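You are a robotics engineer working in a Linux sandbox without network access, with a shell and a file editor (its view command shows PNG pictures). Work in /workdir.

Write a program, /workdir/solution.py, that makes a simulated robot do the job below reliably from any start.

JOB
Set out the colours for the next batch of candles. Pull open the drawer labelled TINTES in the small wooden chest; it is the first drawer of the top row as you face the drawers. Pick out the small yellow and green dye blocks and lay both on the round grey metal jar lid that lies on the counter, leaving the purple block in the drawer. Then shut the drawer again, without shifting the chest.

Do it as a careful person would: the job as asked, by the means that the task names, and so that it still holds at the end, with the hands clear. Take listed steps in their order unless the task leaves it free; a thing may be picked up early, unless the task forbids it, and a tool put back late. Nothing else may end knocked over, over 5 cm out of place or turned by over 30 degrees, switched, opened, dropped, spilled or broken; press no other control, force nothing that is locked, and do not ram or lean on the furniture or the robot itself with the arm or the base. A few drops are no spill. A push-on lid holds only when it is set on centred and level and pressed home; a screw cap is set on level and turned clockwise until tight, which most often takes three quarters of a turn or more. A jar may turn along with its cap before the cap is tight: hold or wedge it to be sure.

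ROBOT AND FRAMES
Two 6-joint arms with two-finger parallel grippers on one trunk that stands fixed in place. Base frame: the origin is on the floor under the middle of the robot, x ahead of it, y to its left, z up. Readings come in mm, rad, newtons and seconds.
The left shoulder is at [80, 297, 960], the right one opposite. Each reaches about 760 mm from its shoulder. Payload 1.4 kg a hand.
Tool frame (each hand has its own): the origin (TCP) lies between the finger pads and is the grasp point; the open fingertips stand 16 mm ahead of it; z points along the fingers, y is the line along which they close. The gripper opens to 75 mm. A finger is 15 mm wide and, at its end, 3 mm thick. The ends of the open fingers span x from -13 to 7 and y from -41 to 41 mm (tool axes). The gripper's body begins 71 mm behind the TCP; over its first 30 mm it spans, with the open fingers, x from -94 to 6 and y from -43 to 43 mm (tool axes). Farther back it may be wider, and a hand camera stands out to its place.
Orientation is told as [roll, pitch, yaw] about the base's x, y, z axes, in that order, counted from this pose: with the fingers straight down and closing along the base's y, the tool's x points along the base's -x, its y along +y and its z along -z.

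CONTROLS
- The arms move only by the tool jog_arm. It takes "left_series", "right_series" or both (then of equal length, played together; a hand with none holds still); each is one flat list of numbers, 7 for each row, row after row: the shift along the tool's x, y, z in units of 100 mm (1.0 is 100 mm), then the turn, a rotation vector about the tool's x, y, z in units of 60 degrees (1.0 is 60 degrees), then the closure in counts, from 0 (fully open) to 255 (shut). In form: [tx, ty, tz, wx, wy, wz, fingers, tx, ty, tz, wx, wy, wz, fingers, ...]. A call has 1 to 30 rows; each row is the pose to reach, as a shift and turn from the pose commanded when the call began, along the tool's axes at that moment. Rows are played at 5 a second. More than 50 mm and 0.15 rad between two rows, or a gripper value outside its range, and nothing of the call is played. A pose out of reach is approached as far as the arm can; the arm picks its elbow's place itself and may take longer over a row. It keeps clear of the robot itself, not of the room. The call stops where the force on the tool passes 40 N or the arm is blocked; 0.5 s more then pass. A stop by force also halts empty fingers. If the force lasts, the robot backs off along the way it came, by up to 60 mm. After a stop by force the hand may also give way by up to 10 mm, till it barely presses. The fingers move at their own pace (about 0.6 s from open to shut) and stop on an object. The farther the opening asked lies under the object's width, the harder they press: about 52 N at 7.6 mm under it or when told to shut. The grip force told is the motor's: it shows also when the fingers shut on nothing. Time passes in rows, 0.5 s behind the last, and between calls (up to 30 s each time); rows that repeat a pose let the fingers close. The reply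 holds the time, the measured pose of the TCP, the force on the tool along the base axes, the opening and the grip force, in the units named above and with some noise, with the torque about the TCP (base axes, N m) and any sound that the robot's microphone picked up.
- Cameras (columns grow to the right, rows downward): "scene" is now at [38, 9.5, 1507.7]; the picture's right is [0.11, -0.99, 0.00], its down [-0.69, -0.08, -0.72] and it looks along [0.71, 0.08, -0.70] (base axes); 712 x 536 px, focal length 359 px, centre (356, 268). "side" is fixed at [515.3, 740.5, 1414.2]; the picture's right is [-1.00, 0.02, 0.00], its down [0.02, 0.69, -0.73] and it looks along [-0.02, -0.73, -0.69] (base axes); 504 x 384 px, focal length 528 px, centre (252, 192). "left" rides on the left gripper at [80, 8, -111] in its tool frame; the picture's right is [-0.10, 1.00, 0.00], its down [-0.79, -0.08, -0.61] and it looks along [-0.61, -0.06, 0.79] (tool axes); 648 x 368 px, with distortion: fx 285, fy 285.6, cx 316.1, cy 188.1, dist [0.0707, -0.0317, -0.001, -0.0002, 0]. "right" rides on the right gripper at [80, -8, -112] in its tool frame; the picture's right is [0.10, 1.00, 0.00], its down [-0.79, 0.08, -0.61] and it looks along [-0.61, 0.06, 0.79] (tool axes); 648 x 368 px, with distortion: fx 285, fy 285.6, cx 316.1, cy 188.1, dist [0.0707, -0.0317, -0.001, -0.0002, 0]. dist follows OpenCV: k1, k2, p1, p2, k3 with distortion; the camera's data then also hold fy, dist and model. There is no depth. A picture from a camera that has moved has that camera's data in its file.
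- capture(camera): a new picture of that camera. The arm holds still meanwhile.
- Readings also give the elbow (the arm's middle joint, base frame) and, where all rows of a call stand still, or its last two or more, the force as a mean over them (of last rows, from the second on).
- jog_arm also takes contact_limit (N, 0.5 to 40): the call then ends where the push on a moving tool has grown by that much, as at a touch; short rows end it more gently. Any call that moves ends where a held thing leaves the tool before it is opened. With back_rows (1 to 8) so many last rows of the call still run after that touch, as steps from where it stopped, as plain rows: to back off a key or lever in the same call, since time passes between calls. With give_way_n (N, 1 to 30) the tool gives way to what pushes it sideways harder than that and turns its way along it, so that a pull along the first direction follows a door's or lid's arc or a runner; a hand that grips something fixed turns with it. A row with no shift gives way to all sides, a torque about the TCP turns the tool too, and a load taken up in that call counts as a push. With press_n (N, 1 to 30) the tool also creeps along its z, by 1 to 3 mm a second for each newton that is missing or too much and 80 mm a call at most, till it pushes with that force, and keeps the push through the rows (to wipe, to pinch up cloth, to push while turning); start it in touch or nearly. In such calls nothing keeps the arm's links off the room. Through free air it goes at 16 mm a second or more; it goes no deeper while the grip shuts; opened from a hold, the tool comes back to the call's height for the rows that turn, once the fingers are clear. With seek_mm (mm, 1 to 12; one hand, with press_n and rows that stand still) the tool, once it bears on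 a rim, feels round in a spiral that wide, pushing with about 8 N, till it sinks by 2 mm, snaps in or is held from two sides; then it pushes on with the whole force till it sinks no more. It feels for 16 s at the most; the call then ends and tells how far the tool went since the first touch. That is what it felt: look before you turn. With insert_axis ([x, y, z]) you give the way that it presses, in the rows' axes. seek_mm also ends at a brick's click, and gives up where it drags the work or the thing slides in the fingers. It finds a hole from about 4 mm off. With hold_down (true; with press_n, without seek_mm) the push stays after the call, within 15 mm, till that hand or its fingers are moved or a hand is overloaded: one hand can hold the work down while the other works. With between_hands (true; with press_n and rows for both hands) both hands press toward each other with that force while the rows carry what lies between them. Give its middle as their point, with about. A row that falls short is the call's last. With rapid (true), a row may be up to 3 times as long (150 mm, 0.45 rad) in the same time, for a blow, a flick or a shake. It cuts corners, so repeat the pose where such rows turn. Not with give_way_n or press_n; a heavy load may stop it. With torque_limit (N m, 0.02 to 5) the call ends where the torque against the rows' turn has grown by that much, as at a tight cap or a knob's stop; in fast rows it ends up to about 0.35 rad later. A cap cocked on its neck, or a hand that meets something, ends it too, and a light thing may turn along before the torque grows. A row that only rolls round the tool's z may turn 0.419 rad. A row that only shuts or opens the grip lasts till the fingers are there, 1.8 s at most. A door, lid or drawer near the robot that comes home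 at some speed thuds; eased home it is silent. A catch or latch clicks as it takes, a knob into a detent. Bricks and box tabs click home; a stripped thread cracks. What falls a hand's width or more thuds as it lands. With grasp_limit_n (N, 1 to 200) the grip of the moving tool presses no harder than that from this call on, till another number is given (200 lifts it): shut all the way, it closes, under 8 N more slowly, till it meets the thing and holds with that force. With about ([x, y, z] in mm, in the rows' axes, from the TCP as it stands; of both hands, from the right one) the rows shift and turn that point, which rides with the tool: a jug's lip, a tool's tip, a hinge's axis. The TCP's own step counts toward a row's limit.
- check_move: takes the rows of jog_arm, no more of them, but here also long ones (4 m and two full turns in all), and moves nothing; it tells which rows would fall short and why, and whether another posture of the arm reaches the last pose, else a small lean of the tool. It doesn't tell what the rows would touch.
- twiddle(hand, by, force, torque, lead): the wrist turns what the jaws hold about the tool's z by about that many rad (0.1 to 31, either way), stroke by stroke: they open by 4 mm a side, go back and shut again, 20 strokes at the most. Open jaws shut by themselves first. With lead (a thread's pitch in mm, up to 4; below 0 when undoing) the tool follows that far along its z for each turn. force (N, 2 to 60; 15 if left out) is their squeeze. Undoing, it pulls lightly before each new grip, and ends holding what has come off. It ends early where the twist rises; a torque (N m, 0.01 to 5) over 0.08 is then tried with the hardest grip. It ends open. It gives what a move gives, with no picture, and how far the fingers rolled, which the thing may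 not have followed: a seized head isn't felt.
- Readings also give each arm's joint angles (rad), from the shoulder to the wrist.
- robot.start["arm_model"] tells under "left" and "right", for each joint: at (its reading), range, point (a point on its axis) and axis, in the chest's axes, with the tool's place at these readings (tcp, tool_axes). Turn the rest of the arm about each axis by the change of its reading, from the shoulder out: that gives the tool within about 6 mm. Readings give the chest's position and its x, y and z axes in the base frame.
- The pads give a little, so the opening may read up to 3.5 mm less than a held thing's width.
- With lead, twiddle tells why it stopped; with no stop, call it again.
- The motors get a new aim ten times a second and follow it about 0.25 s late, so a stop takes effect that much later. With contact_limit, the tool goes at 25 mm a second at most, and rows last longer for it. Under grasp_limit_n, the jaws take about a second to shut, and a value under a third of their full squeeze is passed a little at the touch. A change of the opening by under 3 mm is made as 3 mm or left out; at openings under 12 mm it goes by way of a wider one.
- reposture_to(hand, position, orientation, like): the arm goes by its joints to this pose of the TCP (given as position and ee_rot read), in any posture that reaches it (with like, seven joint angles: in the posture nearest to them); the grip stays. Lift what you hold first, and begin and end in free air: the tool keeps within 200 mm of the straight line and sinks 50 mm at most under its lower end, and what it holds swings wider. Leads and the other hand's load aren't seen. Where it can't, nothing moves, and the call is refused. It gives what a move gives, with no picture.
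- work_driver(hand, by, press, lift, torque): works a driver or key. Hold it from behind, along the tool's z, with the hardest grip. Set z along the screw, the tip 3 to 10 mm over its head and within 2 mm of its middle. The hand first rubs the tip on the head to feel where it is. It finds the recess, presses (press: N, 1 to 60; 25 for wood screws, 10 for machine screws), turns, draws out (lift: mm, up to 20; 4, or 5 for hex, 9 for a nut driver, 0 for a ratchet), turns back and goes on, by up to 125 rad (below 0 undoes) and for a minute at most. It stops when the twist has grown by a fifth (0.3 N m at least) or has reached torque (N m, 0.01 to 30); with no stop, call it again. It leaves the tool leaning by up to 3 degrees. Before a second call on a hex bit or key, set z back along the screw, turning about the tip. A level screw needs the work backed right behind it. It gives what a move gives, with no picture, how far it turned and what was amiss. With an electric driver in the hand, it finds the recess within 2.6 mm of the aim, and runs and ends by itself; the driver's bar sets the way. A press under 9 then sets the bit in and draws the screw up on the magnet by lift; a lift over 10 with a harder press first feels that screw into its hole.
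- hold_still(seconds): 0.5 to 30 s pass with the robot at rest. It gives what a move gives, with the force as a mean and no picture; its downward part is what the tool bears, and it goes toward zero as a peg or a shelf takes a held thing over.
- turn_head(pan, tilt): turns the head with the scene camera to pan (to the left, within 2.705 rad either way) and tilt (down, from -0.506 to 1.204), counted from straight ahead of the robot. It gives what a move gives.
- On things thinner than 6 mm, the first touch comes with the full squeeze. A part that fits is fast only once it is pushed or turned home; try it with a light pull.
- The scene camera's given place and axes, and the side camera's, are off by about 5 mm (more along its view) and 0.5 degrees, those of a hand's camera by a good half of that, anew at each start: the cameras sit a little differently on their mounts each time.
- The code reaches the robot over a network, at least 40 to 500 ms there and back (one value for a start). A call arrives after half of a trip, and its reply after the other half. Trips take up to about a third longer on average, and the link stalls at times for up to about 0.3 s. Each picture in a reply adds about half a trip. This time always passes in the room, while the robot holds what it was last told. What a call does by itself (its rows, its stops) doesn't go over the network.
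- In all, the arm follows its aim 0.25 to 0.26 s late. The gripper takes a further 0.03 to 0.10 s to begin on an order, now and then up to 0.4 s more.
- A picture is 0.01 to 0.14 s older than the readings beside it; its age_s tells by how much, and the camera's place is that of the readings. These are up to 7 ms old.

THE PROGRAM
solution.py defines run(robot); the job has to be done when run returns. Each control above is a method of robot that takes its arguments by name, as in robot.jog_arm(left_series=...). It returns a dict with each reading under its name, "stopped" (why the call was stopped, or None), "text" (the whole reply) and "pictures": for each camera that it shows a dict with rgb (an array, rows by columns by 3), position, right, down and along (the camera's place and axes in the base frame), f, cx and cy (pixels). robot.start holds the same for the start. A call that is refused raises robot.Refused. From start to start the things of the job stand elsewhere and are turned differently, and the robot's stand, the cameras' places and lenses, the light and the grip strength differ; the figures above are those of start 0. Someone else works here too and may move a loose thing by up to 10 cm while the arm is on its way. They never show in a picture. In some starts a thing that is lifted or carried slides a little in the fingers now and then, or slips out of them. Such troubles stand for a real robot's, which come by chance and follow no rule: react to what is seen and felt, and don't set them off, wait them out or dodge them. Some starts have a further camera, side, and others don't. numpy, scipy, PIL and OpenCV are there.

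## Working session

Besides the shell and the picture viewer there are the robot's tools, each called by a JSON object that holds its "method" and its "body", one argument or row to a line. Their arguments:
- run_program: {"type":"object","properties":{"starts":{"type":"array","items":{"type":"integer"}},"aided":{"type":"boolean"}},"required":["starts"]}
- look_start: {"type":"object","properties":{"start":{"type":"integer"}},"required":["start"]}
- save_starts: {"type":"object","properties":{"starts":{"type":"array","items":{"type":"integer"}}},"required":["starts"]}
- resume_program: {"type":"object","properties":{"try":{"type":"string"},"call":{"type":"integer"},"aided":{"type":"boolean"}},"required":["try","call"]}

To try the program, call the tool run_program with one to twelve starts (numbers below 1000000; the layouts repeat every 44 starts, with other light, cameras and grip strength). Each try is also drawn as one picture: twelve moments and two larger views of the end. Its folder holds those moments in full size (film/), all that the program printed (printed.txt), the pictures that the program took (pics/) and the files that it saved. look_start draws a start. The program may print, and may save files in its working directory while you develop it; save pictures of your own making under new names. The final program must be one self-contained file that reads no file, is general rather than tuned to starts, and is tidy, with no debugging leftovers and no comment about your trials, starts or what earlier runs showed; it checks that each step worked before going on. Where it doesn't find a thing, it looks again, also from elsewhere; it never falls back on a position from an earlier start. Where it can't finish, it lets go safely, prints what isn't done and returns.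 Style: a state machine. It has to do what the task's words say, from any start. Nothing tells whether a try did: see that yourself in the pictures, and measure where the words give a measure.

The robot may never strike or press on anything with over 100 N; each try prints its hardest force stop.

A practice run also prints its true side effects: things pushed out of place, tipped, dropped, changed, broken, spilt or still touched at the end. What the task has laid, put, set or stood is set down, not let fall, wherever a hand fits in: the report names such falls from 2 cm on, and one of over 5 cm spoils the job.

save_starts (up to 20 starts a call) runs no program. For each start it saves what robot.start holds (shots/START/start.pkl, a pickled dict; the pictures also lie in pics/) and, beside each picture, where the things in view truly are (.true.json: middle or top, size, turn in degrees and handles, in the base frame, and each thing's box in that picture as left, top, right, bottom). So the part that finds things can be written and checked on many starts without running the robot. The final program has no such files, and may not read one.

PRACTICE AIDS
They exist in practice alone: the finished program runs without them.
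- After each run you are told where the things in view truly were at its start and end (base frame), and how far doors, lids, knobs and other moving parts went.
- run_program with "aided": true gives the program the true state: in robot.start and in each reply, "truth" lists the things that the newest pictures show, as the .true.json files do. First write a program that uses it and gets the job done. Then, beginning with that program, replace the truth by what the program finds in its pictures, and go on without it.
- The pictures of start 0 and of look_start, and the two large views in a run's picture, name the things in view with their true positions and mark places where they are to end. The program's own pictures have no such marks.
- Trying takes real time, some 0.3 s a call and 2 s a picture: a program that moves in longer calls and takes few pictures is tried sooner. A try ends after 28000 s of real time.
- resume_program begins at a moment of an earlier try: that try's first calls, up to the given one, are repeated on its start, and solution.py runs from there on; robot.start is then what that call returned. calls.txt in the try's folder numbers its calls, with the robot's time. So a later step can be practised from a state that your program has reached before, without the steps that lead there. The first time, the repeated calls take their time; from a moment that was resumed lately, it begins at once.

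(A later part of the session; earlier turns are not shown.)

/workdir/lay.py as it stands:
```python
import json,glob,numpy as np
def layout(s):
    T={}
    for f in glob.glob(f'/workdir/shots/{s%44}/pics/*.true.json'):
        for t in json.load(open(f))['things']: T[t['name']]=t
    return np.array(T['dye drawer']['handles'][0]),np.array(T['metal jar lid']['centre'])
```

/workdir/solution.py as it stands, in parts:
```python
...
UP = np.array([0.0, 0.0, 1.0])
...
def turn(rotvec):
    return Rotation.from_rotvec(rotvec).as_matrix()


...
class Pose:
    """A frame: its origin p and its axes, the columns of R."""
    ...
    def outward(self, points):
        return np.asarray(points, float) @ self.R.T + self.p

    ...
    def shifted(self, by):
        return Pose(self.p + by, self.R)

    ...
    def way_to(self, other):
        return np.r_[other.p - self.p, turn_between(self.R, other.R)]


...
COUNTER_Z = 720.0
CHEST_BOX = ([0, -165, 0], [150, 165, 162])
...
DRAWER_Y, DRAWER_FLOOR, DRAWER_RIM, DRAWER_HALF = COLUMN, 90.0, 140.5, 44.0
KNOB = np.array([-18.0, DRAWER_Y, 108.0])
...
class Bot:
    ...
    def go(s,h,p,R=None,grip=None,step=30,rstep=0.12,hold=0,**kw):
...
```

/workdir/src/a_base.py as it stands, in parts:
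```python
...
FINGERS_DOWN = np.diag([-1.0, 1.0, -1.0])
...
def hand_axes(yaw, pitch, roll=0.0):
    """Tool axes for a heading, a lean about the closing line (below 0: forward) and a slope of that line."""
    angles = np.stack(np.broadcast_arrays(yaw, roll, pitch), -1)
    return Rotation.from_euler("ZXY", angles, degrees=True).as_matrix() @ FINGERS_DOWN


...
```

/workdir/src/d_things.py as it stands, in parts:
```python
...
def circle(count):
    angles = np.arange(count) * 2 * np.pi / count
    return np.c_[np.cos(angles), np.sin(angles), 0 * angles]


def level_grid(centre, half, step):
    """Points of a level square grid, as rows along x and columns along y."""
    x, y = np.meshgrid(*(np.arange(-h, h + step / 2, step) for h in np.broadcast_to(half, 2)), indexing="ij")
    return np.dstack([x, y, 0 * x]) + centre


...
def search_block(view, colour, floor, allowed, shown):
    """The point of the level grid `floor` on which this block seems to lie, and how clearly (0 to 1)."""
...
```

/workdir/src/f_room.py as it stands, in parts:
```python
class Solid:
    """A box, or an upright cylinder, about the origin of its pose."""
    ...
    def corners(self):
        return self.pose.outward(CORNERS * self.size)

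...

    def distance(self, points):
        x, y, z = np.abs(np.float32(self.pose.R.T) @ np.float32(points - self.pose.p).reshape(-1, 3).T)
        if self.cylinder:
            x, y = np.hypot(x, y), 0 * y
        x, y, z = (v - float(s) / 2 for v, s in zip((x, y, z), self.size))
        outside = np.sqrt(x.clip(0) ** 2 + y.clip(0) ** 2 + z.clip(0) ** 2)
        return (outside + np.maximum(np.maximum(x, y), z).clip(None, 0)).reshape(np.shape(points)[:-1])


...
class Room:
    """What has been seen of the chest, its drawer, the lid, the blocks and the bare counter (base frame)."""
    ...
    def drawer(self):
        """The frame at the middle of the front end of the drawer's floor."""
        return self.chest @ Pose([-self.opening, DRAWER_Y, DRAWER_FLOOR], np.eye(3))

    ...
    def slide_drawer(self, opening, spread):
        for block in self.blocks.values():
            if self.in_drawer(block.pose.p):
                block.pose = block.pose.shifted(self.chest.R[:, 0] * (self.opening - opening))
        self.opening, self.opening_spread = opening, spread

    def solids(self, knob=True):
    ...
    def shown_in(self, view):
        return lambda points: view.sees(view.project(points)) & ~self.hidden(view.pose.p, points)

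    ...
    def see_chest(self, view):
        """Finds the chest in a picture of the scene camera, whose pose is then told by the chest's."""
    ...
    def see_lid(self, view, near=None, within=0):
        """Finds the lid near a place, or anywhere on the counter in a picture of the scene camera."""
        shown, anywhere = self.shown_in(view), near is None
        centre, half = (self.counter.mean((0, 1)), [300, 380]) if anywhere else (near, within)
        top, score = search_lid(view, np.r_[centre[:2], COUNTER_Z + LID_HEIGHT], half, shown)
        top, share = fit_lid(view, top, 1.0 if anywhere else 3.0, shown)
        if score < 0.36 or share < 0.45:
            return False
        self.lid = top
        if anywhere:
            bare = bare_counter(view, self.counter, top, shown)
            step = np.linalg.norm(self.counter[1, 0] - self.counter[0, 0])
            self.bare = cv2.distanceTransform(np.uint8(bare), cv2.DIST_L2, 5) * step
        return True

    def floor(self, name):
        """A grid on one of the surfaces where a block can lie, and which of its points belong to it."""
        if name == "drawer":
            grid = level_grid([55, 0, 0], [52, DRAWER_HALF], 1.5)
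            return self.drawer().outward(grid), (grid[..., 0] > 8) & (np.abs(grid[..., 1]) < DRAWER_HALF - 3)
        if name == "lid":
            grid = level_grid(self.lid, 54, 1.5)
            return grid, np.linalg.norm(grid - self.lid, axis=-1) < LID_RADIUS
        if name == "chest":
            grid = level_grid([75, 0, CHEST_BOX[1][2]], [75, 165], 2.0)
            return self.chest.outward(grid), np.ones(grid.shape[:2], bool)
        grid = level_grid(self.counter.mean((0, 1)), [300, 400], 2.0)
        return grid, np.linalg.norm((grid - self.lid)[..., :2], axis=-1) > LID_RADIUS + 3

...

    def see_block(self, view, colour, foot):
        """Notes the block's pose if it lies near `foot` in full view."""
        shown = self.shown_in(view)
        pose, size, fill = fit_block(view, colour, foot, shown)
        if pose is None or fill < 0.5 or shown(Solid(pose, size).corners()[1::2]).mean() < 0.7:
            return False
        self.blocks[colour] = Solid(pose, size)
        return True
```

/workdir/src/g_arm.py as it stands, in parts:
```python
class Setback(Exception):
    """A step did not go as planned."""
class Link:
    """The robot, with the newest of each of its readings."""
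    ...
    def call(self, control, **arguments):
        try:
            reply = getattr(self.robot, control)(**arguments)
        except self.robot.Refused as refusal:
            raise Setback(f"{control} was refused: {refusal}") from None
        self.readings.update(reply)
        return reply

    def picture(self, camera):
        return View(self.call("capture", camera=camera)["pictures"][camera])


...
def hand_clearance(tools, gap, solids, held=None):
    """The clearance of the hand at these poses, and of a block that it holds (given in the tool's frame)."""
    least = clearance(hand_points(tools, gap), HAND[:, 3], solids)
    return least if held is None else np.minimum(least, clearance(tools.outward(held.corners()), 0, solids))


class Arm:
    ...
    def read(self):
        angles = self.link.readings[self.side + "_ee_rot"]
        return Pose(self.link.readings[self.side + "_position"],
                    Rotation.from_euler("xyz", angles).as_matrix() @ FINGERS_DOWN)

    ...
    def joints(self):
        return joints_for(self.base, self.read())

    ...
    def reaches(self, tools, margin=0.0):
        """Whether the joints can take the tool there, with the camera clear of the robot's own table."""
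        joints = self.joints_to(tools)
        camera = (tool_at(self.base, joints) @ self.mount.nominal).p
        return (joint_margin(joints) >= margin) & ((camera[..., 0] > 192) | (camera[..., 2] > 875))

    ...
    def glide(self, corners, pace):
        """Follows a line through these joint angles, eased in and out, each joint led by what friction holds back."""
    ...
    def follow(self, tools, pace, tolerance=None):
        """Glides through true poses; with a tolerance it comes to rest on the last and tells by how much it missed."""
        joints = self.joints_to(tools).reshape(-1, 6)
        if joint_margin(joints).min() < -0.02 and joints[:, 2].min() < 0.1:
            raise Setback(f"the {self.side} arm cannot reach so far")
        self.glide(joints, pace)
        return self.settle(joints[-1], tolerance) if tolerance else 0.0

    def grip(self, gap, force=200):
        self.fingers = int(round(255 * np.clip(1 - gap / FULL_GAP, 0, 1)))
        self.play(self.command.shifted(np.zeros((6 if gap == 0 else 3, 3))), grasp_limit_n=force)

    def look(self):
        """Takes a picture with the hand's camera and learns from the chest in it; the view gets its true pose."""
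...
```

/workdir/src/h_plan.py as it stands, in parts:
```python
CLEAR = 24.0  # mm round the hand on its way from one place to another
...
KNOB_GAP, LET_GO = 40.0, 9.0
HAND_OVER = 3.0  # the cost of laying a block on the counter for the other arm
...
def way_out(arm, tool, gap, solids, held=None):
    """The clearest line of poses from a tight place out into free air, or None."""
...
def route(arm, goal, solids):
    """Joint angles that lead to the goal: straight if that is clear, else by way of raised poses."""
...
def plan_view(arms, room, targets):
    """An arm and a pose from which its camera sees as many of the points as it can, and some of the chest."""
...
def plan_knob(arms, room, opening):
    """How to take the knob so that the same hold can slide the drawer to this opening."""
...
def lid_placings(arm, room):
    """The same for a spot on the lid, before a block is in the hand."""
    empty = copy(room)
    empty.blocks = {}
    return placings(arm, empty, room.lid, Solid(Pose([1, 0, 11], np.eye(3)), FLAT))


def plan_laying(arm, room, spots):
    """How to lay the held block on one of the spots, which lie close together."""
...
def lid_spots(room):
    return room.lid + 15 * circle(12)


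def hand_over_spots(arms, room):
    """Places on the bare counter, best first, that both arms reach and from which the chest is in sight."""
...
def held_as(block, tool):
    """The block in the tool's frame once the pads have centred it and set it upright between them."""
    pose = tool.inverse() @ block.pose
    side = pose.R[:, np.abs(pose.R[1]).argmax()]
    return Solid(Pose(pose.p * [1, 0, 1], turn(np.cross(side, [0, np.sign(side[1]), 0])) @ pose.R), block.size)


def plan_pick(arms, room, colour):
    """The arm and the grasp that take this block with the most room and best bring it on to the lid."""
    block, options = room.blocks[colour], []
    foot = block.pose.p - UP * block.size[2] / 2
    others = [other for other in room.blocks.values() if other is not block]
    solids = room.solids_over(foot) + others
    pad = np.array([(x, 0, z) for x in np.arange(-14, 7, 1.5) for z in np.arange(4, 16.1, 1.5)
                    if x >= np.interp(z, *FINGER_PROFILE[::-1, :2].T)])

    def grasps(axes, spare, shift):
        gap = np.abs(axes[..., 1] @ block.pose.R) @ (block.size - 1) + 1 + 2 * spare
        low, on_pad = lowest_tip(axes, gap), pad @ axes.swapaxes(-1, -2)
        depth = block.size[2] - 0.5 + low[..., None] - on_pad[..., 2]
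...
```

```bash
cd /workdir; python - <<'E'
s=open('/workdir/src/a_base.py').read()
s=s.replace('''    return Rotation.from_euler("ZXY", angles, degrees=True).as_matrix() @ FINGERS_DOWN''','''    axes = Rotation.from_euler("ZXY", angles.reshape(-1, 3), degrees=True).as_matrix()
    return axes.reshape(angles.shape + (3,)) @ FINGERS_DOWN''')
open('/workdir/src/a_base.py','w').write(s)
E
(python t20.py $(seq 0 21) > pl_a.txt 2>&1 &  python t20.py $(seq 22 43) > pl_b.txt 2>&1; wait); cat pl_a.txt pl_b.txt | sed 's/ g[0-9][0-9] n[0-9]*//g; s/  */ /g' | tr -d '\n' | sed 's/[0-9]s/&\n/g' | grep -E "stage|None|Error" | cut -c1-420
```

```text
 0 K l c0.2 -0 -45 0 V l 20 0 -30 g pick l c3.4 -80 -25 0 cl 6.7 out 11 lid l c1.3 -0 -40 0 vs 4.4 y pick l c5.1 -90 -5 -4 cl 7.3 out 17 lid l c5.7 -10 -45 10 vs 4.4 stage [462. -48.] l c0.8 -70 -10 10 y pick l c1.8 20 -45 0 cl 14.5 out 11 lid l c1.6 -10 -50 10 vs 4.4 13s
 1 K l c0.2 -0 -45 0 V l 80 30 0 g pick l c4.5 -85 -35 4 cl 3.5 out 11 lid l c0.6 -30 -30 0 vs 3.4 y pick r c6.5 90 -45 4 cl 2.8 out 11 lid r c6.2 40 -55 10 vs 3.4 stage [462. 120.] r c0.7 80 -35 -0 y pick l c0.8 -10 0 0 cl 14.5 out 11 lid l c0.8 -0 -10 0 vs 3.4 11s
 7 K l c0.2 -0 -45 0 V l 20 0 -30 g pick l c4.1 -80 -25 0 cl 6.7 out 11 lid l c1.8 -0 -45 0 vs 4.9 y pick l c5.6 -90 -5 -4 cl 7.3 out 16 lid l c6.9 -30 -50 10 vs 4.9 stage [462. -48.] l c0.8 -60 -10 10 y pick l c2.3 30 -50 0 cl 11.8 out 11 lid l c2.1 -30 -50 10 vs 4.9 12s
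11 K r c0.2 -0 -45 0 V r -60 -0 15 g pick r c5.4 105 -15 -4 cl 6.0 out 11 lid None vs 4.4 stage [462. 48.] r c0.3 30 -15 0 g pick l c1.8 30 -45 0 cl 14.5 out 11 lid l c0.9 -30 -45 0 vs 4.4 y pick r c5.6 -90 0 -4 cl 5.5 out 19 lid None vs 4.4 stage [462. 48.] r c0.3 -70 5 0 y pick l c1.8 20 -45 0 cl 14.5 out 11 lid l c1.9 -50 -50 10 vs 4.4 14s
18 K l c0.2 -0 -45 0 V r -40 0 0 g pick l c2.3 -80 -25 0 cl 6.7 out 11 lid l c0.9 -30 -35 0 vs 4.0 y pick r c5.3 95 -35 4 cl 5.6 out 12 lid None vs 4.0 stage [462. 96.] r c1.2 -40 -20 10 y pick l c1.4 -40 -35 0 cl 14.5 out 11 lid l c1.5 -60 -35 10 vs 4.0 12s
27 K r c0.2 -0 -45 0 V r -60 -0 15 g pick r c5.6 95 -20 -4 cl 7.4 out 11 lid None vs 4.2 stage [486. 96.] r c0.7 70 -30 0 g pick l c1.6-110 -40 -0 cl 14.5 out 11 lid l c0.8 -10 -40 0 vs 4.2 y pick r c6.1 90 -35 4 cl 4.9 out 11 lid None vs 4.2 stage [486. 96.] r c0.5 70 -30 0 y pick l c1.6-110 -40 0 cl 14.5 out 11 lid l c1.8 -0 -40 0 vs 4.2 14s
29 K l c0.2 -0 -45 0 V l 80 30 0 g pick r c7.5 15 -30 -4 cl 2.6 out 11 lid None vs 4.0 stage [462. 120.] r c0.5 80 -30 0 g pick l c1.4 -10 -35 0 cl 14.5 out 11 lid l c0.7 -0 -35 0 vs 4.0 y pick r c9.9 90 -50 4 cl 2.4 out 18 lid None vs 4.0 stage [462. 120.] r c0.8 80 -45 0 y pick l c1.4 -10 -35 0 cl 14.5 out 11 lid l c1.7 -40 -35 10 vs 4.0 14s
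31 K r c0.2 -0 -45 0 V r 120 30 -30 g pick r c7.2 15 -30 -4 cl 2.6 out 11 lid None vs 3.8 stage [462. 60.] r c0.4 90 -25 0 g pick l c1.1 0 -25 0 cl 14.5 out 11 lid l c0.6 -0 -25 0 vs 3.8 y pick r c10.8 10 -25 12 cl 3.5 out 18 lid None vs 3.8 stage [462. 60.] r c0.3 90 -20 0 y pick l c1.1 -90 -25 0 cl 14.5 out 11 lid l c1.0 -70 -25 10 vs 3.8 15s
41 K l c0.2 -0 -45 0 V r -60 0 30 g pick l c4.4 -80 -30 0 cl 4.8 out 11 lid l c1.3 -30 -40 10 vs 4.4 y pick r c6.5 90 -35 4 cl 4.9 out 11 lid None vs 4.4 stage [498. 144.] r c0.7 60 -35 0 y pick l c1.8 -30 -45 0 cl 14.5 out 11 lid l c1.6 -40 -50 10 vs 4.4 12s
42 K r c0.2 -0 -45 0 V l 80 30 -15 g pick r c6.5 95 -25 -4 cl 6.7 out 11 lid None vs 4.9 stage [474. 108.] r c0.5 70 -30 0 g pick l c2.3 -20 -50 0 cl 11.8 out 11 lid l c0.9 -10 -45 0 vs 4.9 y pick r c7.5 95 -35 0 cl 3.6 out 11 lid None vs 4.9 stage [474. 108.] r c0.5 70 -30 0 y pick l c2.3 -20 -50 0 cl 11.8 out 11 lid l c1.6 -30 -50 10 vs 4.9 13s
43 K r c0.2 -0 -45 0 V r -80 30 0 g pick r c7.2 90 -30 -4 cl 5.3 out 11 lid r c7.3 10 -55 10 vs 4.4 stage [462. 84.] r c0.4 80 -25 0 g pick l c1.8 -10 -45 0 cl 14.5 out 11 lid l c0.8 -10 -40 0 vs 4.4 y pick r c7.9 90 -50 4 cl 2.4 out 18 lid r c18.0 10 -55 10 vs 4.4 stage [462. 84.] r c0.8 80 -45 0 y pick l c1.8 -10 -45 0 cl 14.5 out 11 lid l c1.3 -40 -45 10 vs 4.4 12s
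```

```bash
cd /workdir; python - <<'E'
s=open('/workdir/src/f_room.py').read()
i=s.index('    def floor(self, name):'); j=s.index('    def see_block(')
s=s[:i]+'''    def floors(self, near, within):
        """Grids on the surfaces where a block can lie, each with the points of it that count."""
        in_drawer = level_grid([55, 0, 0], [52, DRAWER_HALF], 1.5)
        on_lid, on_counter = level_grid(self.lid, 54, 1.5), level_grid(np.r_[near[:2], COUNTER_Z], within + 20, 2.0)
        found = [(self.drawer().outward(in_drawer), (in_drawer[..., 0] > 8) & (np.abs(in_drawer[..., 1]) < 39)),
                 (on_lid, np.linalg.norm(on_lid - self.lid, axis=-1) < LID_RADIUS),
                 (on_counter, np.linalg.norm((on_counter - self.lid)[..., :2], axis=-1) > LID_RADIUS + 3),
                 (self.chest.outward(level_grid([75, 0, CHEST_BOX[1][2]], [75, 165], 2.0)), True)]
        found = [(grid, counts & (np.linalg.norm((grid - near)[..., :2], axis=-1) < within)) for grid, counts in found]
        return [(grid, counts) for grid, counts in found if counts.any()]

    def spot_block(self, view, colour, near, within, ruled_out=()):
        """The likeliest foot of this block near a place, and how clearly it shows."""
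        found = []
        for grid, counts in self.floors(near, within):
            for place in ruled_out:
                counts = counts & (np.linalg.norm(grid - place, axis=-1) > 25)
            found.append(search_block(view, colour, grid, counts, self.shown_in(view)))
        return max(found, key=lambda item: item[1])

'''+s[j:]
s=s.replace('''        self.lid = top
        if anywhere:''','''        for block in self.blocks.values():
            if self.lid is not None and self.on_lid(block.pose.p):
                block.pose = block.pose.shifted(top - self.lid)
        self.lid = top
        if anywhere:''')
s=s.replace('''    def distance(self, points):''','''    def foot(self):
        return self.pose.p - UP * self.size[2] / 2

    def distance(self, points):''')
open('/workdir/src/f_room.py','w').write(s)
s=open('/workdir/src/h_plan.py').read()
s=s.replace('''    foot = block.pose.p - UP * block.size[2] / 2
''','''    foot = block.foot()
''')
open('/workdir/src/h_plan.py','w').write(s)
E
cat > src/i_job.py <<'E'


WANTED = ("green", "yellow")
OPEN, SHUT = 97.0, 1.0  # the drawer's travel ends at 100 mm
HEAD_POSES = [(0.0, 0.95), (0.3, 0.85), (-0.3, 0.85)]
MOST_SETBACKS, MOST_STEPS = 14, 90


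class State(Enum):
    FIND_THINGS = auto()
    OPEN_DRAWER = auto()
    FIND_BLOCK = auto()
    PICK_BLOCK = auto()
    LAY_BLOCK = auto()
    SHUT_DRAWER = auto()
    CHECK_JOB = auto()
    RECOVER = auto()
    GIVE_UP = auto()
    END = auto()


class Job:
    """The state machine: each state is the method of its name, which checks its work and returns the next state."""

    def __init__(self, robot):
        self.link, self.room = Link(robot), Room()
        self.arms = [Arm(self.link, self.room, side) for side in ARM_BASE]
        self.arm, self.colour = self.arms[0], WANTED[0]
        self.laid, self.lost_at, self.doubted = set(), {}, False

    def run(self):
        state, setbacks, steps = State.FIND_THINGS, 0, 0
        while state is not State.END:
            steps += 1
            if setbacks > MOST_SETBACKS or steps > MOST_STEPS:
                state = State.GIVE_UP
            try:
                state = getattr(self, state.name.lower())()
            except Setback as setback:
                print(f"{state.name}: {setback}")
                state, setbacks = State.RECOVER, setbacks + 1

    def next_state(self):
        if self.arm.held is not None:
            return State.LAY_BLOCK
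        missing = [colour for colour in WANTED if colour not in self.laid]
        if not missing:
            return State.SHUT_DRAWER if self.room.opening > SHUT else State.CHECK_JOB
        self.colour = missing[0]
        block = self.room.blocks.get(self.colour)
        outside = block is not None and not self.room.in_drawer(block.pose.p)
        return State.FIND_BLOCK if outside or self.room.opening > OPEN - 6 else State.OPEN_DRAWER

    # States

    def find_things(self):
        self.park()
        self.look_from_head()
        for arm in self.arms:
            if arm.view is None:
                try:
                    arm.look()
                except Setback:
                    continue
        return self.next_state()

    def open_drawer(self):
        self.slide_drawer(OPEN)
        return self.next_state()

    def find_block(self):
        room, colour = self.room, self.colour
        for view, near, within in self.views_of(colour):
            foot, score = room.spot_block(view, colour, near, within)
            found = score > 0.35 and room.see_block(view, colour, foot)
            if score > 0.35 and not found:
                view = self.survey(level_grid(foot + UP * BLOCK_HEIGHT, 12, 6))
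                found = room.see_block(view, colour, room.spot_block(view, colour, foot, 30)[0])
            if found:
                break
        else:
            room.blocks.pop(colour, None)
            raise Setback(f"the {colour} block is nowhere to be seen")
        block = room.blocks[colour]
        if room.on_lid(block.pose.p):
            self.laid.add(colour)
            return self.next_state()
        for other in ("green", "yellow", "purple"):
            if other != colour:
                foot, score = room.spot_block(view, other, block.pose.p, 70)
                if score > 0.5 and not room.see_block(view, other, foot) and other not in room.blocks:
                    room.blocks[other] = Solid(Pose(foot + UP * BLOCK_HEIGHT / 2, np.eye(3)), FLAT)
        return State.PICK_BLOCK

    def pick_block(self):
        room, colour = self.room, self.colour
        plan, planned = plan_pick(self.arms, room, colour), room.blocks[colour].pose
        if plan is None:
            raise Setback(f"no hand can reach the {colour} block")

        def track(view):
            block = room.blocks[colour]
            if not room.see_block(view, colour, block.foot()) and room.shown_in(view)(block.corners()[1::2]).all():
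                if room.spot_block(view, colour, block.pose.p, 12)[1] < 0.25:
                    return None
            return room.blocks[colour].pose.p - planned.p

        arm = plan.arm
        if not self.approach(plan, track):
            return State.FIND_BLOCK
        arm.grip(0, BLOCK_FORCE)
        if not 5 < arm.gap() < 21:
            arm.grip(plan.gap)
            self.back_out()
            print(f"the fingers missed the {colour} block")
            return State.FIND_BLOCK
        arm.held = held_as(room.blocks.pop(colour), arm.pose())
        self.back_out()
        self.check_hold()
        return State.LAY_BLOCK

    def lay_block(self):
        room, arm = self.room, self.arm
        plan, planned = plan_laying(arm, room, lid_spots(room)), room.lid
        by_other = min(lid_placings(other, room)[1].min(initial=np.inf) for other in self.arms)

        def track(view):
            self.check_hold()
            if room.see_lid(view, room.lid, 20) or room.shown_in(view)(room.lid + LID_RADIUS * circle(12)).mean() < 0.7:
                return room.lid - planned
            if not room.see_lid(view, room.lid, 130):
                self.look_from_head()
            return None

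        if plan is None or plan.cost > by_other + HAND_OVER + 2.5:
            return self.next_state() if self.lay_on_counter() else State.LAY_BLOCK
        if self.approach(plan, track):
            self.let_go(plan.gap, room.lid[2])
        return self.next_state()

    def shut_drawer(self):
        self.slide_drawer(0.0)
        return self.next_state()

    def check_job(self):
        room = self.room
        self.park()
        view = self.look_from_head()
        unseen = {colour for colour in WANTED if room.spot_block(view, colour, room.lid, LID_RADIUS - 5)[1] < 0.3}
        if unseen and not self.doubted:
            self.laid, self.doubted = self.laid - unseen, True
            return self.next_state()
        if room.opening > SHUT + 2:
            return State.SHUT_DRAWER
        print("Done: the yellow and the green block lie on the lid, and the drawer is shut.")
        return State.END

    def recover(self):
        arm, room = self.arm, self.room
        if arm.held is not None and arm.gap() < 5:
            arm.held, self.lost_at[self.colour] = None, arm.pose().p
        if arm.held is None and arm.fingers == 255:
            arm.grip(max(arm.gap(), BLOCK_WIDTH) + LET_GO)
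        if room.chest is not None:
            self.back_out()
            room.opening_spread = 15.0
        return State.FIND_THINGS

    def give_up(self):
        steps = [self.recover, lambda: self.arm.held is not None and self.lay_on_counter(),
                 lambda: self.arm.held is None and self.room.opening > SHUT + 2 and self.slide_drawer(0.0),
                 self.recover, self.park]
        for step in steps:
            try:
                step()
            except Setback as setback:
                print(f"GIVE_UP: {setback}")
        left = [f"the {colour} block is not on the lid" for colour in WANTED if colour not in self.laid]
        left += ["the drawer is not shut"] * int(self.room.opening > SHUT + 2)
        print("Not done:", "; ".join(left) or "the last check")
        return State.END

    # Looking

    def look_from_head(self):
        """Finds the chest and the lid with the scene camera, turning the head until both are seen."""
        missing = "chest"
        for pan, tilt in HEAD_POSES:
            self.link.call("turn_head", pan=pan, tilt=tilt)
            view = self.link.picture("scene")
            if self.room.see_chest(view):
                missing = "lid"
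                if self.room.see_lid(view):
                    return view
        raise Setback(f"the scene camera does not find the {missing}")

    def survey(self, points):
        arm, tool = plan_view([self.arm] if self.arm.held else self.arms, self.room, points.reshape(-1, 3))
        self.travel(arm, tool)
        return arm.look()

    def views_of(self, colour):
        """Views in which the block may show, the likeliest first, each with where to search it."""
        room = self.room
        if colour in room.blocks:
            block = room.blocks[colour]
            if self.arm.view is not None and room.on_lid(block.pose.p):
                view = self.arm.look()
                room.see_lid(view, room.lid, 20)
                yield view, block.pose.p, 25
            yield self.survey(level_grid(block.foot() + UP * BLOCK_HEIGHT, 20, 8)), block.pose.p, 70
        if colour not in self.lost_at or room.in_drawer(np.r_[self.lost_at[colour][:2], room.drawer().p[2] + 1]):
            yield from self.views_of_drawer()
        self.park()
        view, near, tried = self.look_from_head(), self.lost_at.get(colour, room.lid), []
        for within in (150, 420, 420):
            foot, score = room.spot_block(view, colour, near, within, tried)
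            if score > 0.2:
                tried.append(foot)
                yield self.survey(level_grid(foot + UP * BLOCK_HEIGHT, 20, 8)), foot, 70
        yield from self.views_of_drawer()
        for place in (near, room.lid, room.chest.outward([-50, DRAWER_Y, 0]), room.chest.outward([75, 215, 0])):
            yield self.survey(level_grid(np.r_[place[:2], COUNTER_Z + BLOCK_HEIGHT], 60, 20)), place, 160

    def views_of_drawer(self):
        room = self.room
        unseen = room.drawer().outward(level_grid([52, 0, BLOCK_HEIGHT], [36, 32], 8).reshape(-1, 3))
        for _ in range(3):
            if len(unseen) > 3 and room.opening > 50:
                view = self.survey(unseen)
                yield view, room.drawer().outward([52, 0, 0]), 70
                unseen = unseen[~room.shown_in(view)(unseen)]

    # Moving

    def travel(self, arm, goal):
        """Takes one arm through free air, after the other has made room."""
        other = self.arms[arm is self.arms[0]]
        if goal is not PARK[arm.side]:
            self.park([other])
        self.arm = arm if other.held is None else other
        in_the_way = Solid(other.pose().shifted([20, 0, 110]), [230, 130, 260])
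        arm.glide(route(arm, goal, self.room.solids() + [in_the_way]), SWIFT)

    def park(self, arms=None):
        for arm in arms or sorted(self.arms, key=lambda arm: arm is not self.arm):
            if np.linalg.norm(arm.pose().p - PARK[arm.side].p) > 30:
                self.travel(arm, PARK[arm.side])

    def approach(self, plan, track):
        """Goes in along the plan's way by stages, looking and correcting at each. `track` tells from a view how far
        the goal has moved, or None. Tells whether the hand got there; if not, it is back in free air."""
        arm, way, shift = plan.arm, plan.way, np.zeros(3)
        self.travel(arm, way[-1])
        if arm.held is None:
            arm.grip(plan.gap)
        here = len(way.p) - 1
        for stop, tolerance in [(here, 5.0)] + [(8, 2.0)] * (here > 12) + [(3, 1.0), (0, 1.5)]:
            if stop < here:
                arm.follow(way[stop:here][::-1].shifted(shift), STEADY if stop else GENTLE, tolerance / 2)
            here = stop
            for corrections in range(3 if stop else 1, -1, -1):
                shift = track(arm.look())
                if shift is None or np.linalg.norm(shift) > 14 or not arm.reaches(way.shifted(shift), -0.05).all():
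                    self.back_out()
                    return False
                miss = np.linalg.norm(way.p[stop] + shift - arm.pose().p)
                if miss < tolerance or not corrections:
                    break
                arm.follow(way[stop].shifted(shift), GENTLE, tolerance / 2)
        if miss > 4 and arm.held is None:
            self.back_out()
            return False
        return True

    def back_out(self):
        """Brings the hand out into free air, unless it is there already."""
        arm, room = self.arm, self.room
        solids = room.solids() + list(room.blocks.values())
        if hand_clearance(arm.pose(), arm.gap(), solids, arm.held) < CLEAR - 4:
            way = way_out(arm, arm.pose(), arm.gap(), solids, arm.held)
            if way is None:
                arm.glide(arm.joints() + np.radians([0, -8, 0, 0, 0, 0]), STEADY)
            else:
                arm.follow(way[1:], STEADY)

    def slide_drawer(self, opening):
        """Takes the knob, slides the drawer to this opening by stages that are checked in pictures, and lets go."""
        room, inward = self.room, self.room.chest.R[:, 0]
        plan, planned = plan_knob(self.arms, room, opening), room.opening
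        if plan is None:
            raise Setback("no hand can reach the knob")
        arm = plan.arm
        if not self.approach(plan, lambda view: inward * (planned - room.opening)):
            return
        arm.grip(0, KNOB_FORCE)
        if not 11 < arm.gap() < 21:
            raise Setback("the fingers missed the knob")
        on_rail = plan.way[0].shifted(inward * (planned - room.opening))
        goal, tolerance = (opening, 1.5) if opening else (-0.4, SHUT)
        for _ in range(7):
            left = goal - room.opening
            if abs(left) < tolerance:
                break
            step = left if abs(left) < 14 else np.sign(left) * min(abs(left) - 8, 48)
            before = arm.pose().p
            on_rail = on_rail.shifted(inward * ((before - on_rail.p) @ inward))
            arm.follow(on_rail.shifted(-np.linspace(0, step, 6)[1:, None] * inward),
                       STEADY if abs(step) > 14 else GENTLE / 2, None if abs(step) > 14 else 0.7)
            room.slide_drawer(room.opening + (before - arm.pose().p) @ inward, 2.0)
            arm.look()
            if arm.gap() < 11 or not arm.sure:
                raise Setback("the drawer did not follow the hand")
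        arm.grip(KNOB_GAP)
        self.back_out()
        arm.look()

    def check_hold(self):
        if self.arm.gap() < 5:
            raise Setback(f"the {self.colour} block has slipped out of the fingers")

    def lay_on_counter(self):
        """Lays the held block where either arm can take it; tells whether it got there."""
        def track(_):
            self.check_hold()
            return np.zeros(3)

        for spot in hand_over_spots(self.arms, self.room):
            plan = plan_laying(self.arm, self.room, spot[None])
            if plan is not None:
                if not self.approach(plan, track):
                    return False
                self.let_go(plan.gap, COUNTER_Z)
                return True
        raise Setback(f"there is no place for the {self.colour} block")

    def let_go(self, gap, level):
        arm = self.arm
        pose = arm.pose() @ arm.held.pose
        arm.grip(gap)
        arm.held, self.laid = None, set()
        self.lost_at[self.colour] = pose.p
        self.room.blocks[self.colour] = Solid(Pose(np.r_[pose.p[:2], level + BLOCK_HEIGHT / 2],
                                                   turn(UP * np.arctan2(pose.R[1, 0], pose.R[0, 0]))), FLAT)
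        self.back_out()


def run(robot):
    Job(robot).run()
E
sed -i 's/^MOST_SETBACKS, MOST_STEPS = 14, 90/KNOB_FORCE, BLOCK_FORCE = 15, 15\nMOST_SETBACKS, MOST_STEPS = 14, 90/' src/i_job.py
cat > src/z_debug.py <<'E'


# ---- development only ----
import pickle, traceback, time as _time
np.set_printoptions(precision=1, suppress=True, linewidth=220)
_LOG, _EV, _SUM = [], [], []
def _say(*a): _EV.append(' '.join(str(x) for x in a))
def _ang(T):
    y, r, p = Rotation.from_matrix(T.R @ FINGERS_DOWN).as_euler('ZXY', degrees=True); return '(%.0f %.0f %.0f)' % (y, p, r)
def _wrap(cls, name, after=None, before=None):
    f = getattr(cls, name)
    def g(self, *a, **k):
        b = before(self, *a, **k) if before else None
        r = f(self, *a, **k)
        if after: after(self, r, b, *a, **k)
        return r
    setattr(cls, name, g)
_N = [0]; _M = []
def _call(self, r, b, control, **k):
    _N[0] += 1
    if control == 'jog_arm':
        side = 'left' if 'left_series' in k else 'right'
        _say('      call', _N[0], 't', r['t'], side[0], len(k[side + '_series']) // 7, 'rows F', np.array(r[side + '_force']), 'gap', r[side + '_finger_gap'], r['stopped'] or '', [(x, r[x]) for x in r if 'sound' in x or 'hear' in x] or '')
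_wrap(Link, 'call', _call)
_wrap(Match, '__init__', lambda self, r, b, *a, **k: _M.append(self))
def _keep(view, name, room, extra=None):
    _LOG.append(dict(n=_N[0], name=name, rgb=view.rgb.astype(np.uint8), free=view.free > 0.5, pose=(view.pose.p, view.pose.R), f=view.f, centre=view.centre, dist=view.dist,
                     chest=room.chest and (room.chest.p, room.chest.R), opening=room.opening, lid=room.lid,
                     blocks={c: (b.pose.p, b.pose.R, b.size) for c, b in room.blocks.items()}, extra=extra))
def _look(self, v, b):
    m = _M[-1]; d = b.way_to(self.pose())
    _say('   look', _N[0], self.side[0], self.room.chest.inward(self.pose().p), _ang(self.pose()), 'n', m.count, '%.2f' % m.share, 'corr', d[:3], '%.1f deg' % np.degrees(np.linalg.norm(d[3:])), 'op %.1f' % self.room.opening, '' if self.sure else 'UNSURE')
    _keep(v, self.side, self.room, dict(uv=m.line.uv, found=m.found, sign=m.line.sign, joints=self.joints(), errors=self.errors.copy(), told=m.told, cam=(m.pose.p, m.pose.R), mount=(self.mount.pose.p, self.mount.pose.R), gap=self.gap(), count=m.count, share=m.share))
_wrap(Arm, 'look', _look, lambda self: self.pose())
_wrap(Arm, 'follow', lambda self, r, b, tools, pace, tolerance=None: _say('    follow', 'miss', self.pose().p - tools.p.reshape(-1, 3)[-1], 'calls', _N[0] - b), lambda self, *a: _N[0])
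_wrap(Arm, 'grip', lambda self, r, b, *a: _say('    grip', a, '->', self.gap()))
def _chest(self, r, b, v):
    m = max(_M[b:], key=lambda m: m.count); _say('   scene', r, m.count, '%.2f' % m.share, self.chest and self.chest.outward(KNOB), 'op %.1f' % m.opening); _keep(v, 'scene', self, dict(uv=m.line.uv, found=m.found, sign=m.line.sign))
_wrap(Room, 'see_chest', _chest, lambda self, v: len(_M))
def _fn(name, fmt):
    f = globals()[name]
    def g(*a, **k):
        r = f(*a, **k); _say(fmt(r, *a)); return r
    globals()[name] = g
_fn('search_lid', lambda r, *a: '     search_lid %s %.2f' % r)
_fn('fit_lid', lambda r, *a: '     fit_lid %s %.2f' % r)
_fn('fit_block', lambda r, v, c, *a: '     fit_block %s %s yaw %.0f h %d fill %.2f' % (c, r[0].p, np.degrees(np.arctan2(r[0].R[1, 0], r[0].R[0, 0])), r[1][2], r[2]) if r[0] else '     fit_block none')
for _n in ('plan_knob', 'plan_pick', 'plan_laying'):
    _fn(_n, lambda p, *a, _n=_n: '  %s %s' % (_n, p and '%s c%.1f %s %s g%.0f n%d' % (p.arm.side, p.cost, p.way[0].p, _ang(p.way[0]), p.gap, len(p.way.p))))
_wrap(Room, 'spot_block', lambda self, r, b, v, c, *a: _say('     spot', c, r[0], '%.2f' % r[1]))
def _state(name):
    def before(self):
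        _say('==', name, self.colour, 'call', _N[0], 't', self.link.readings['t']); _SUM.append(''.join(w[0] for w in name.split('_')).upper())
    _wrap(Job, name, None, before)
for _s in State:
    if _s is not State.END: _state(_s.name.lower())
_print = print
def print(*a): _say('!!', *a); _print(*a)
_run = run
def run(robot):
    t = _time.process_time()
    try: _run(robot)
    except Exception: print(traceback.format_exc()[-900:])
    finally:
        open('events.txt', 'w').write('\n'.join(_EV) + '\n'); pickle.dump(_LOG, open('views.pkl', 'wb'))
        _print(' '.join(_SUM), '| calls', _N[0], 'pics', len(_LOG), 'cpu %.0f' % (_time.process_time() - t))
E
cat > build.sh <<'E'
cd /workdir; if [ "$1" = final ]; then cat src/[a-y]_*.py > solution.py; else cat src/[a-z]_*.py > solution.py; fi; python -c "import ast;ast.parse(open('solution.py').read())"
E
sh build.sh; wc -l solution.py
```

```text
1580 solution.py
```

{"method": "run_program", "body": {
  "starts": [28]
}}

```text
start 28: the program ran to its end; ended at 792 s after 529 calls; force stops 0; side effects: none; picture: runs/009_start28/film.png
truly, at the start (base frame, mm): dye drawer middle [599.0, -58.0, 830.0], slid to 0.0 (shut 0.0, open 100.0); metal jar lid middle [490.0, 151.0, 726.0], turned 2.0 degrees; wick drawer middle [599.0, -165.0, 830.0], slid to 0.0 (shut 0.0, open 100.0); tag drawer middle [599.0, -272.0, 830.0], slid to 0.0 (shut 0.0, open 100.0); small drawer chest middle [620.0, -165.0, 801.0], turned -90.0 degrees; cork drawer middle [599.0, -165.0, 753.0], slid to 0.0 (shut 0.0, open 100.0); clip drawer middle [599.0, -58.0, 753.0], slid to 0.0 (shut 0.0, open 100.0); sundries drawer middle [599.0, -272.0, 753.0], slid to 0.0 (shut 0.0, open 100.0)
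truly, at the end (base frame, mm): dye drawer middle [599.0, -58.0, 830.0], slid to -0.0 (shut 0.0, open 100.0); wax dye block middle [491.0, 137.0, 736.0], turned -120.0 degrees; metal jar lid middle [490.0, 151.0, 726.0], turned 2.0 degrees; wax dye block middle [485.0, 164.0, 736.0], turned 70.0 degrees; tag drawer middle [599.0, -273.0, 830.0], slid to 0.0 (shut 0.0, open 100.0); flat brush middle [654.0, 379.0, 757.0], turned -170.0 degrees; sundries drawer middle [599.0, -273.0, 753.0], slid to 0.0 (shut 0.0, open 100.0); wick drawer middle [599.0, -165.0, 830.0], slid to 0.0 (shut 0.0, open 100.0)
truly, parts that move: dye drawer slides from 0 (shut) to 100 (open) mm: 0 at the start, 0 to 95.7 on the way, -0 at the end; wick drawer slides from 0 (shut) to 100 (open) mm: 0 at the start, 0 to 0 on the way, 0 at the end; tag drawer slides from 0 (shut) to 100 (open) mm: 0 at the start, 0 to 0 on the way, 0 at the end; cork drawer slides from 0 (shut) to 100 (open) mm: 0 at the start, 0 to 0 on the way, 0 at the end; clip drawer slides from 0 (shut) to 100 (open) mm: 0 at the start, 0 to 0 on the way, 0 at the end; sundries drawer slides from 0 (shut) to 100 (open) mm: 0 at the start, 0 to 0 on the way, 0 at the end; black hot plate dial turns from 0 (shut) to 180 (open) degrees: 0 at the start, 0 to 0 on the way, 0 at the end
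LAY_BLOCK: the scene camera does not find the chest
LAY_BLOCK: the scene camera does not find the chest
Done: the yellow and the green block lie on the lid, and the drawer is shut.
FT OD FB PB LB LB FB FB PB LB LB LB LB LB R FT LB R FT LB FB FB SD CJ | calls 529 pics 119 cpu 50
```

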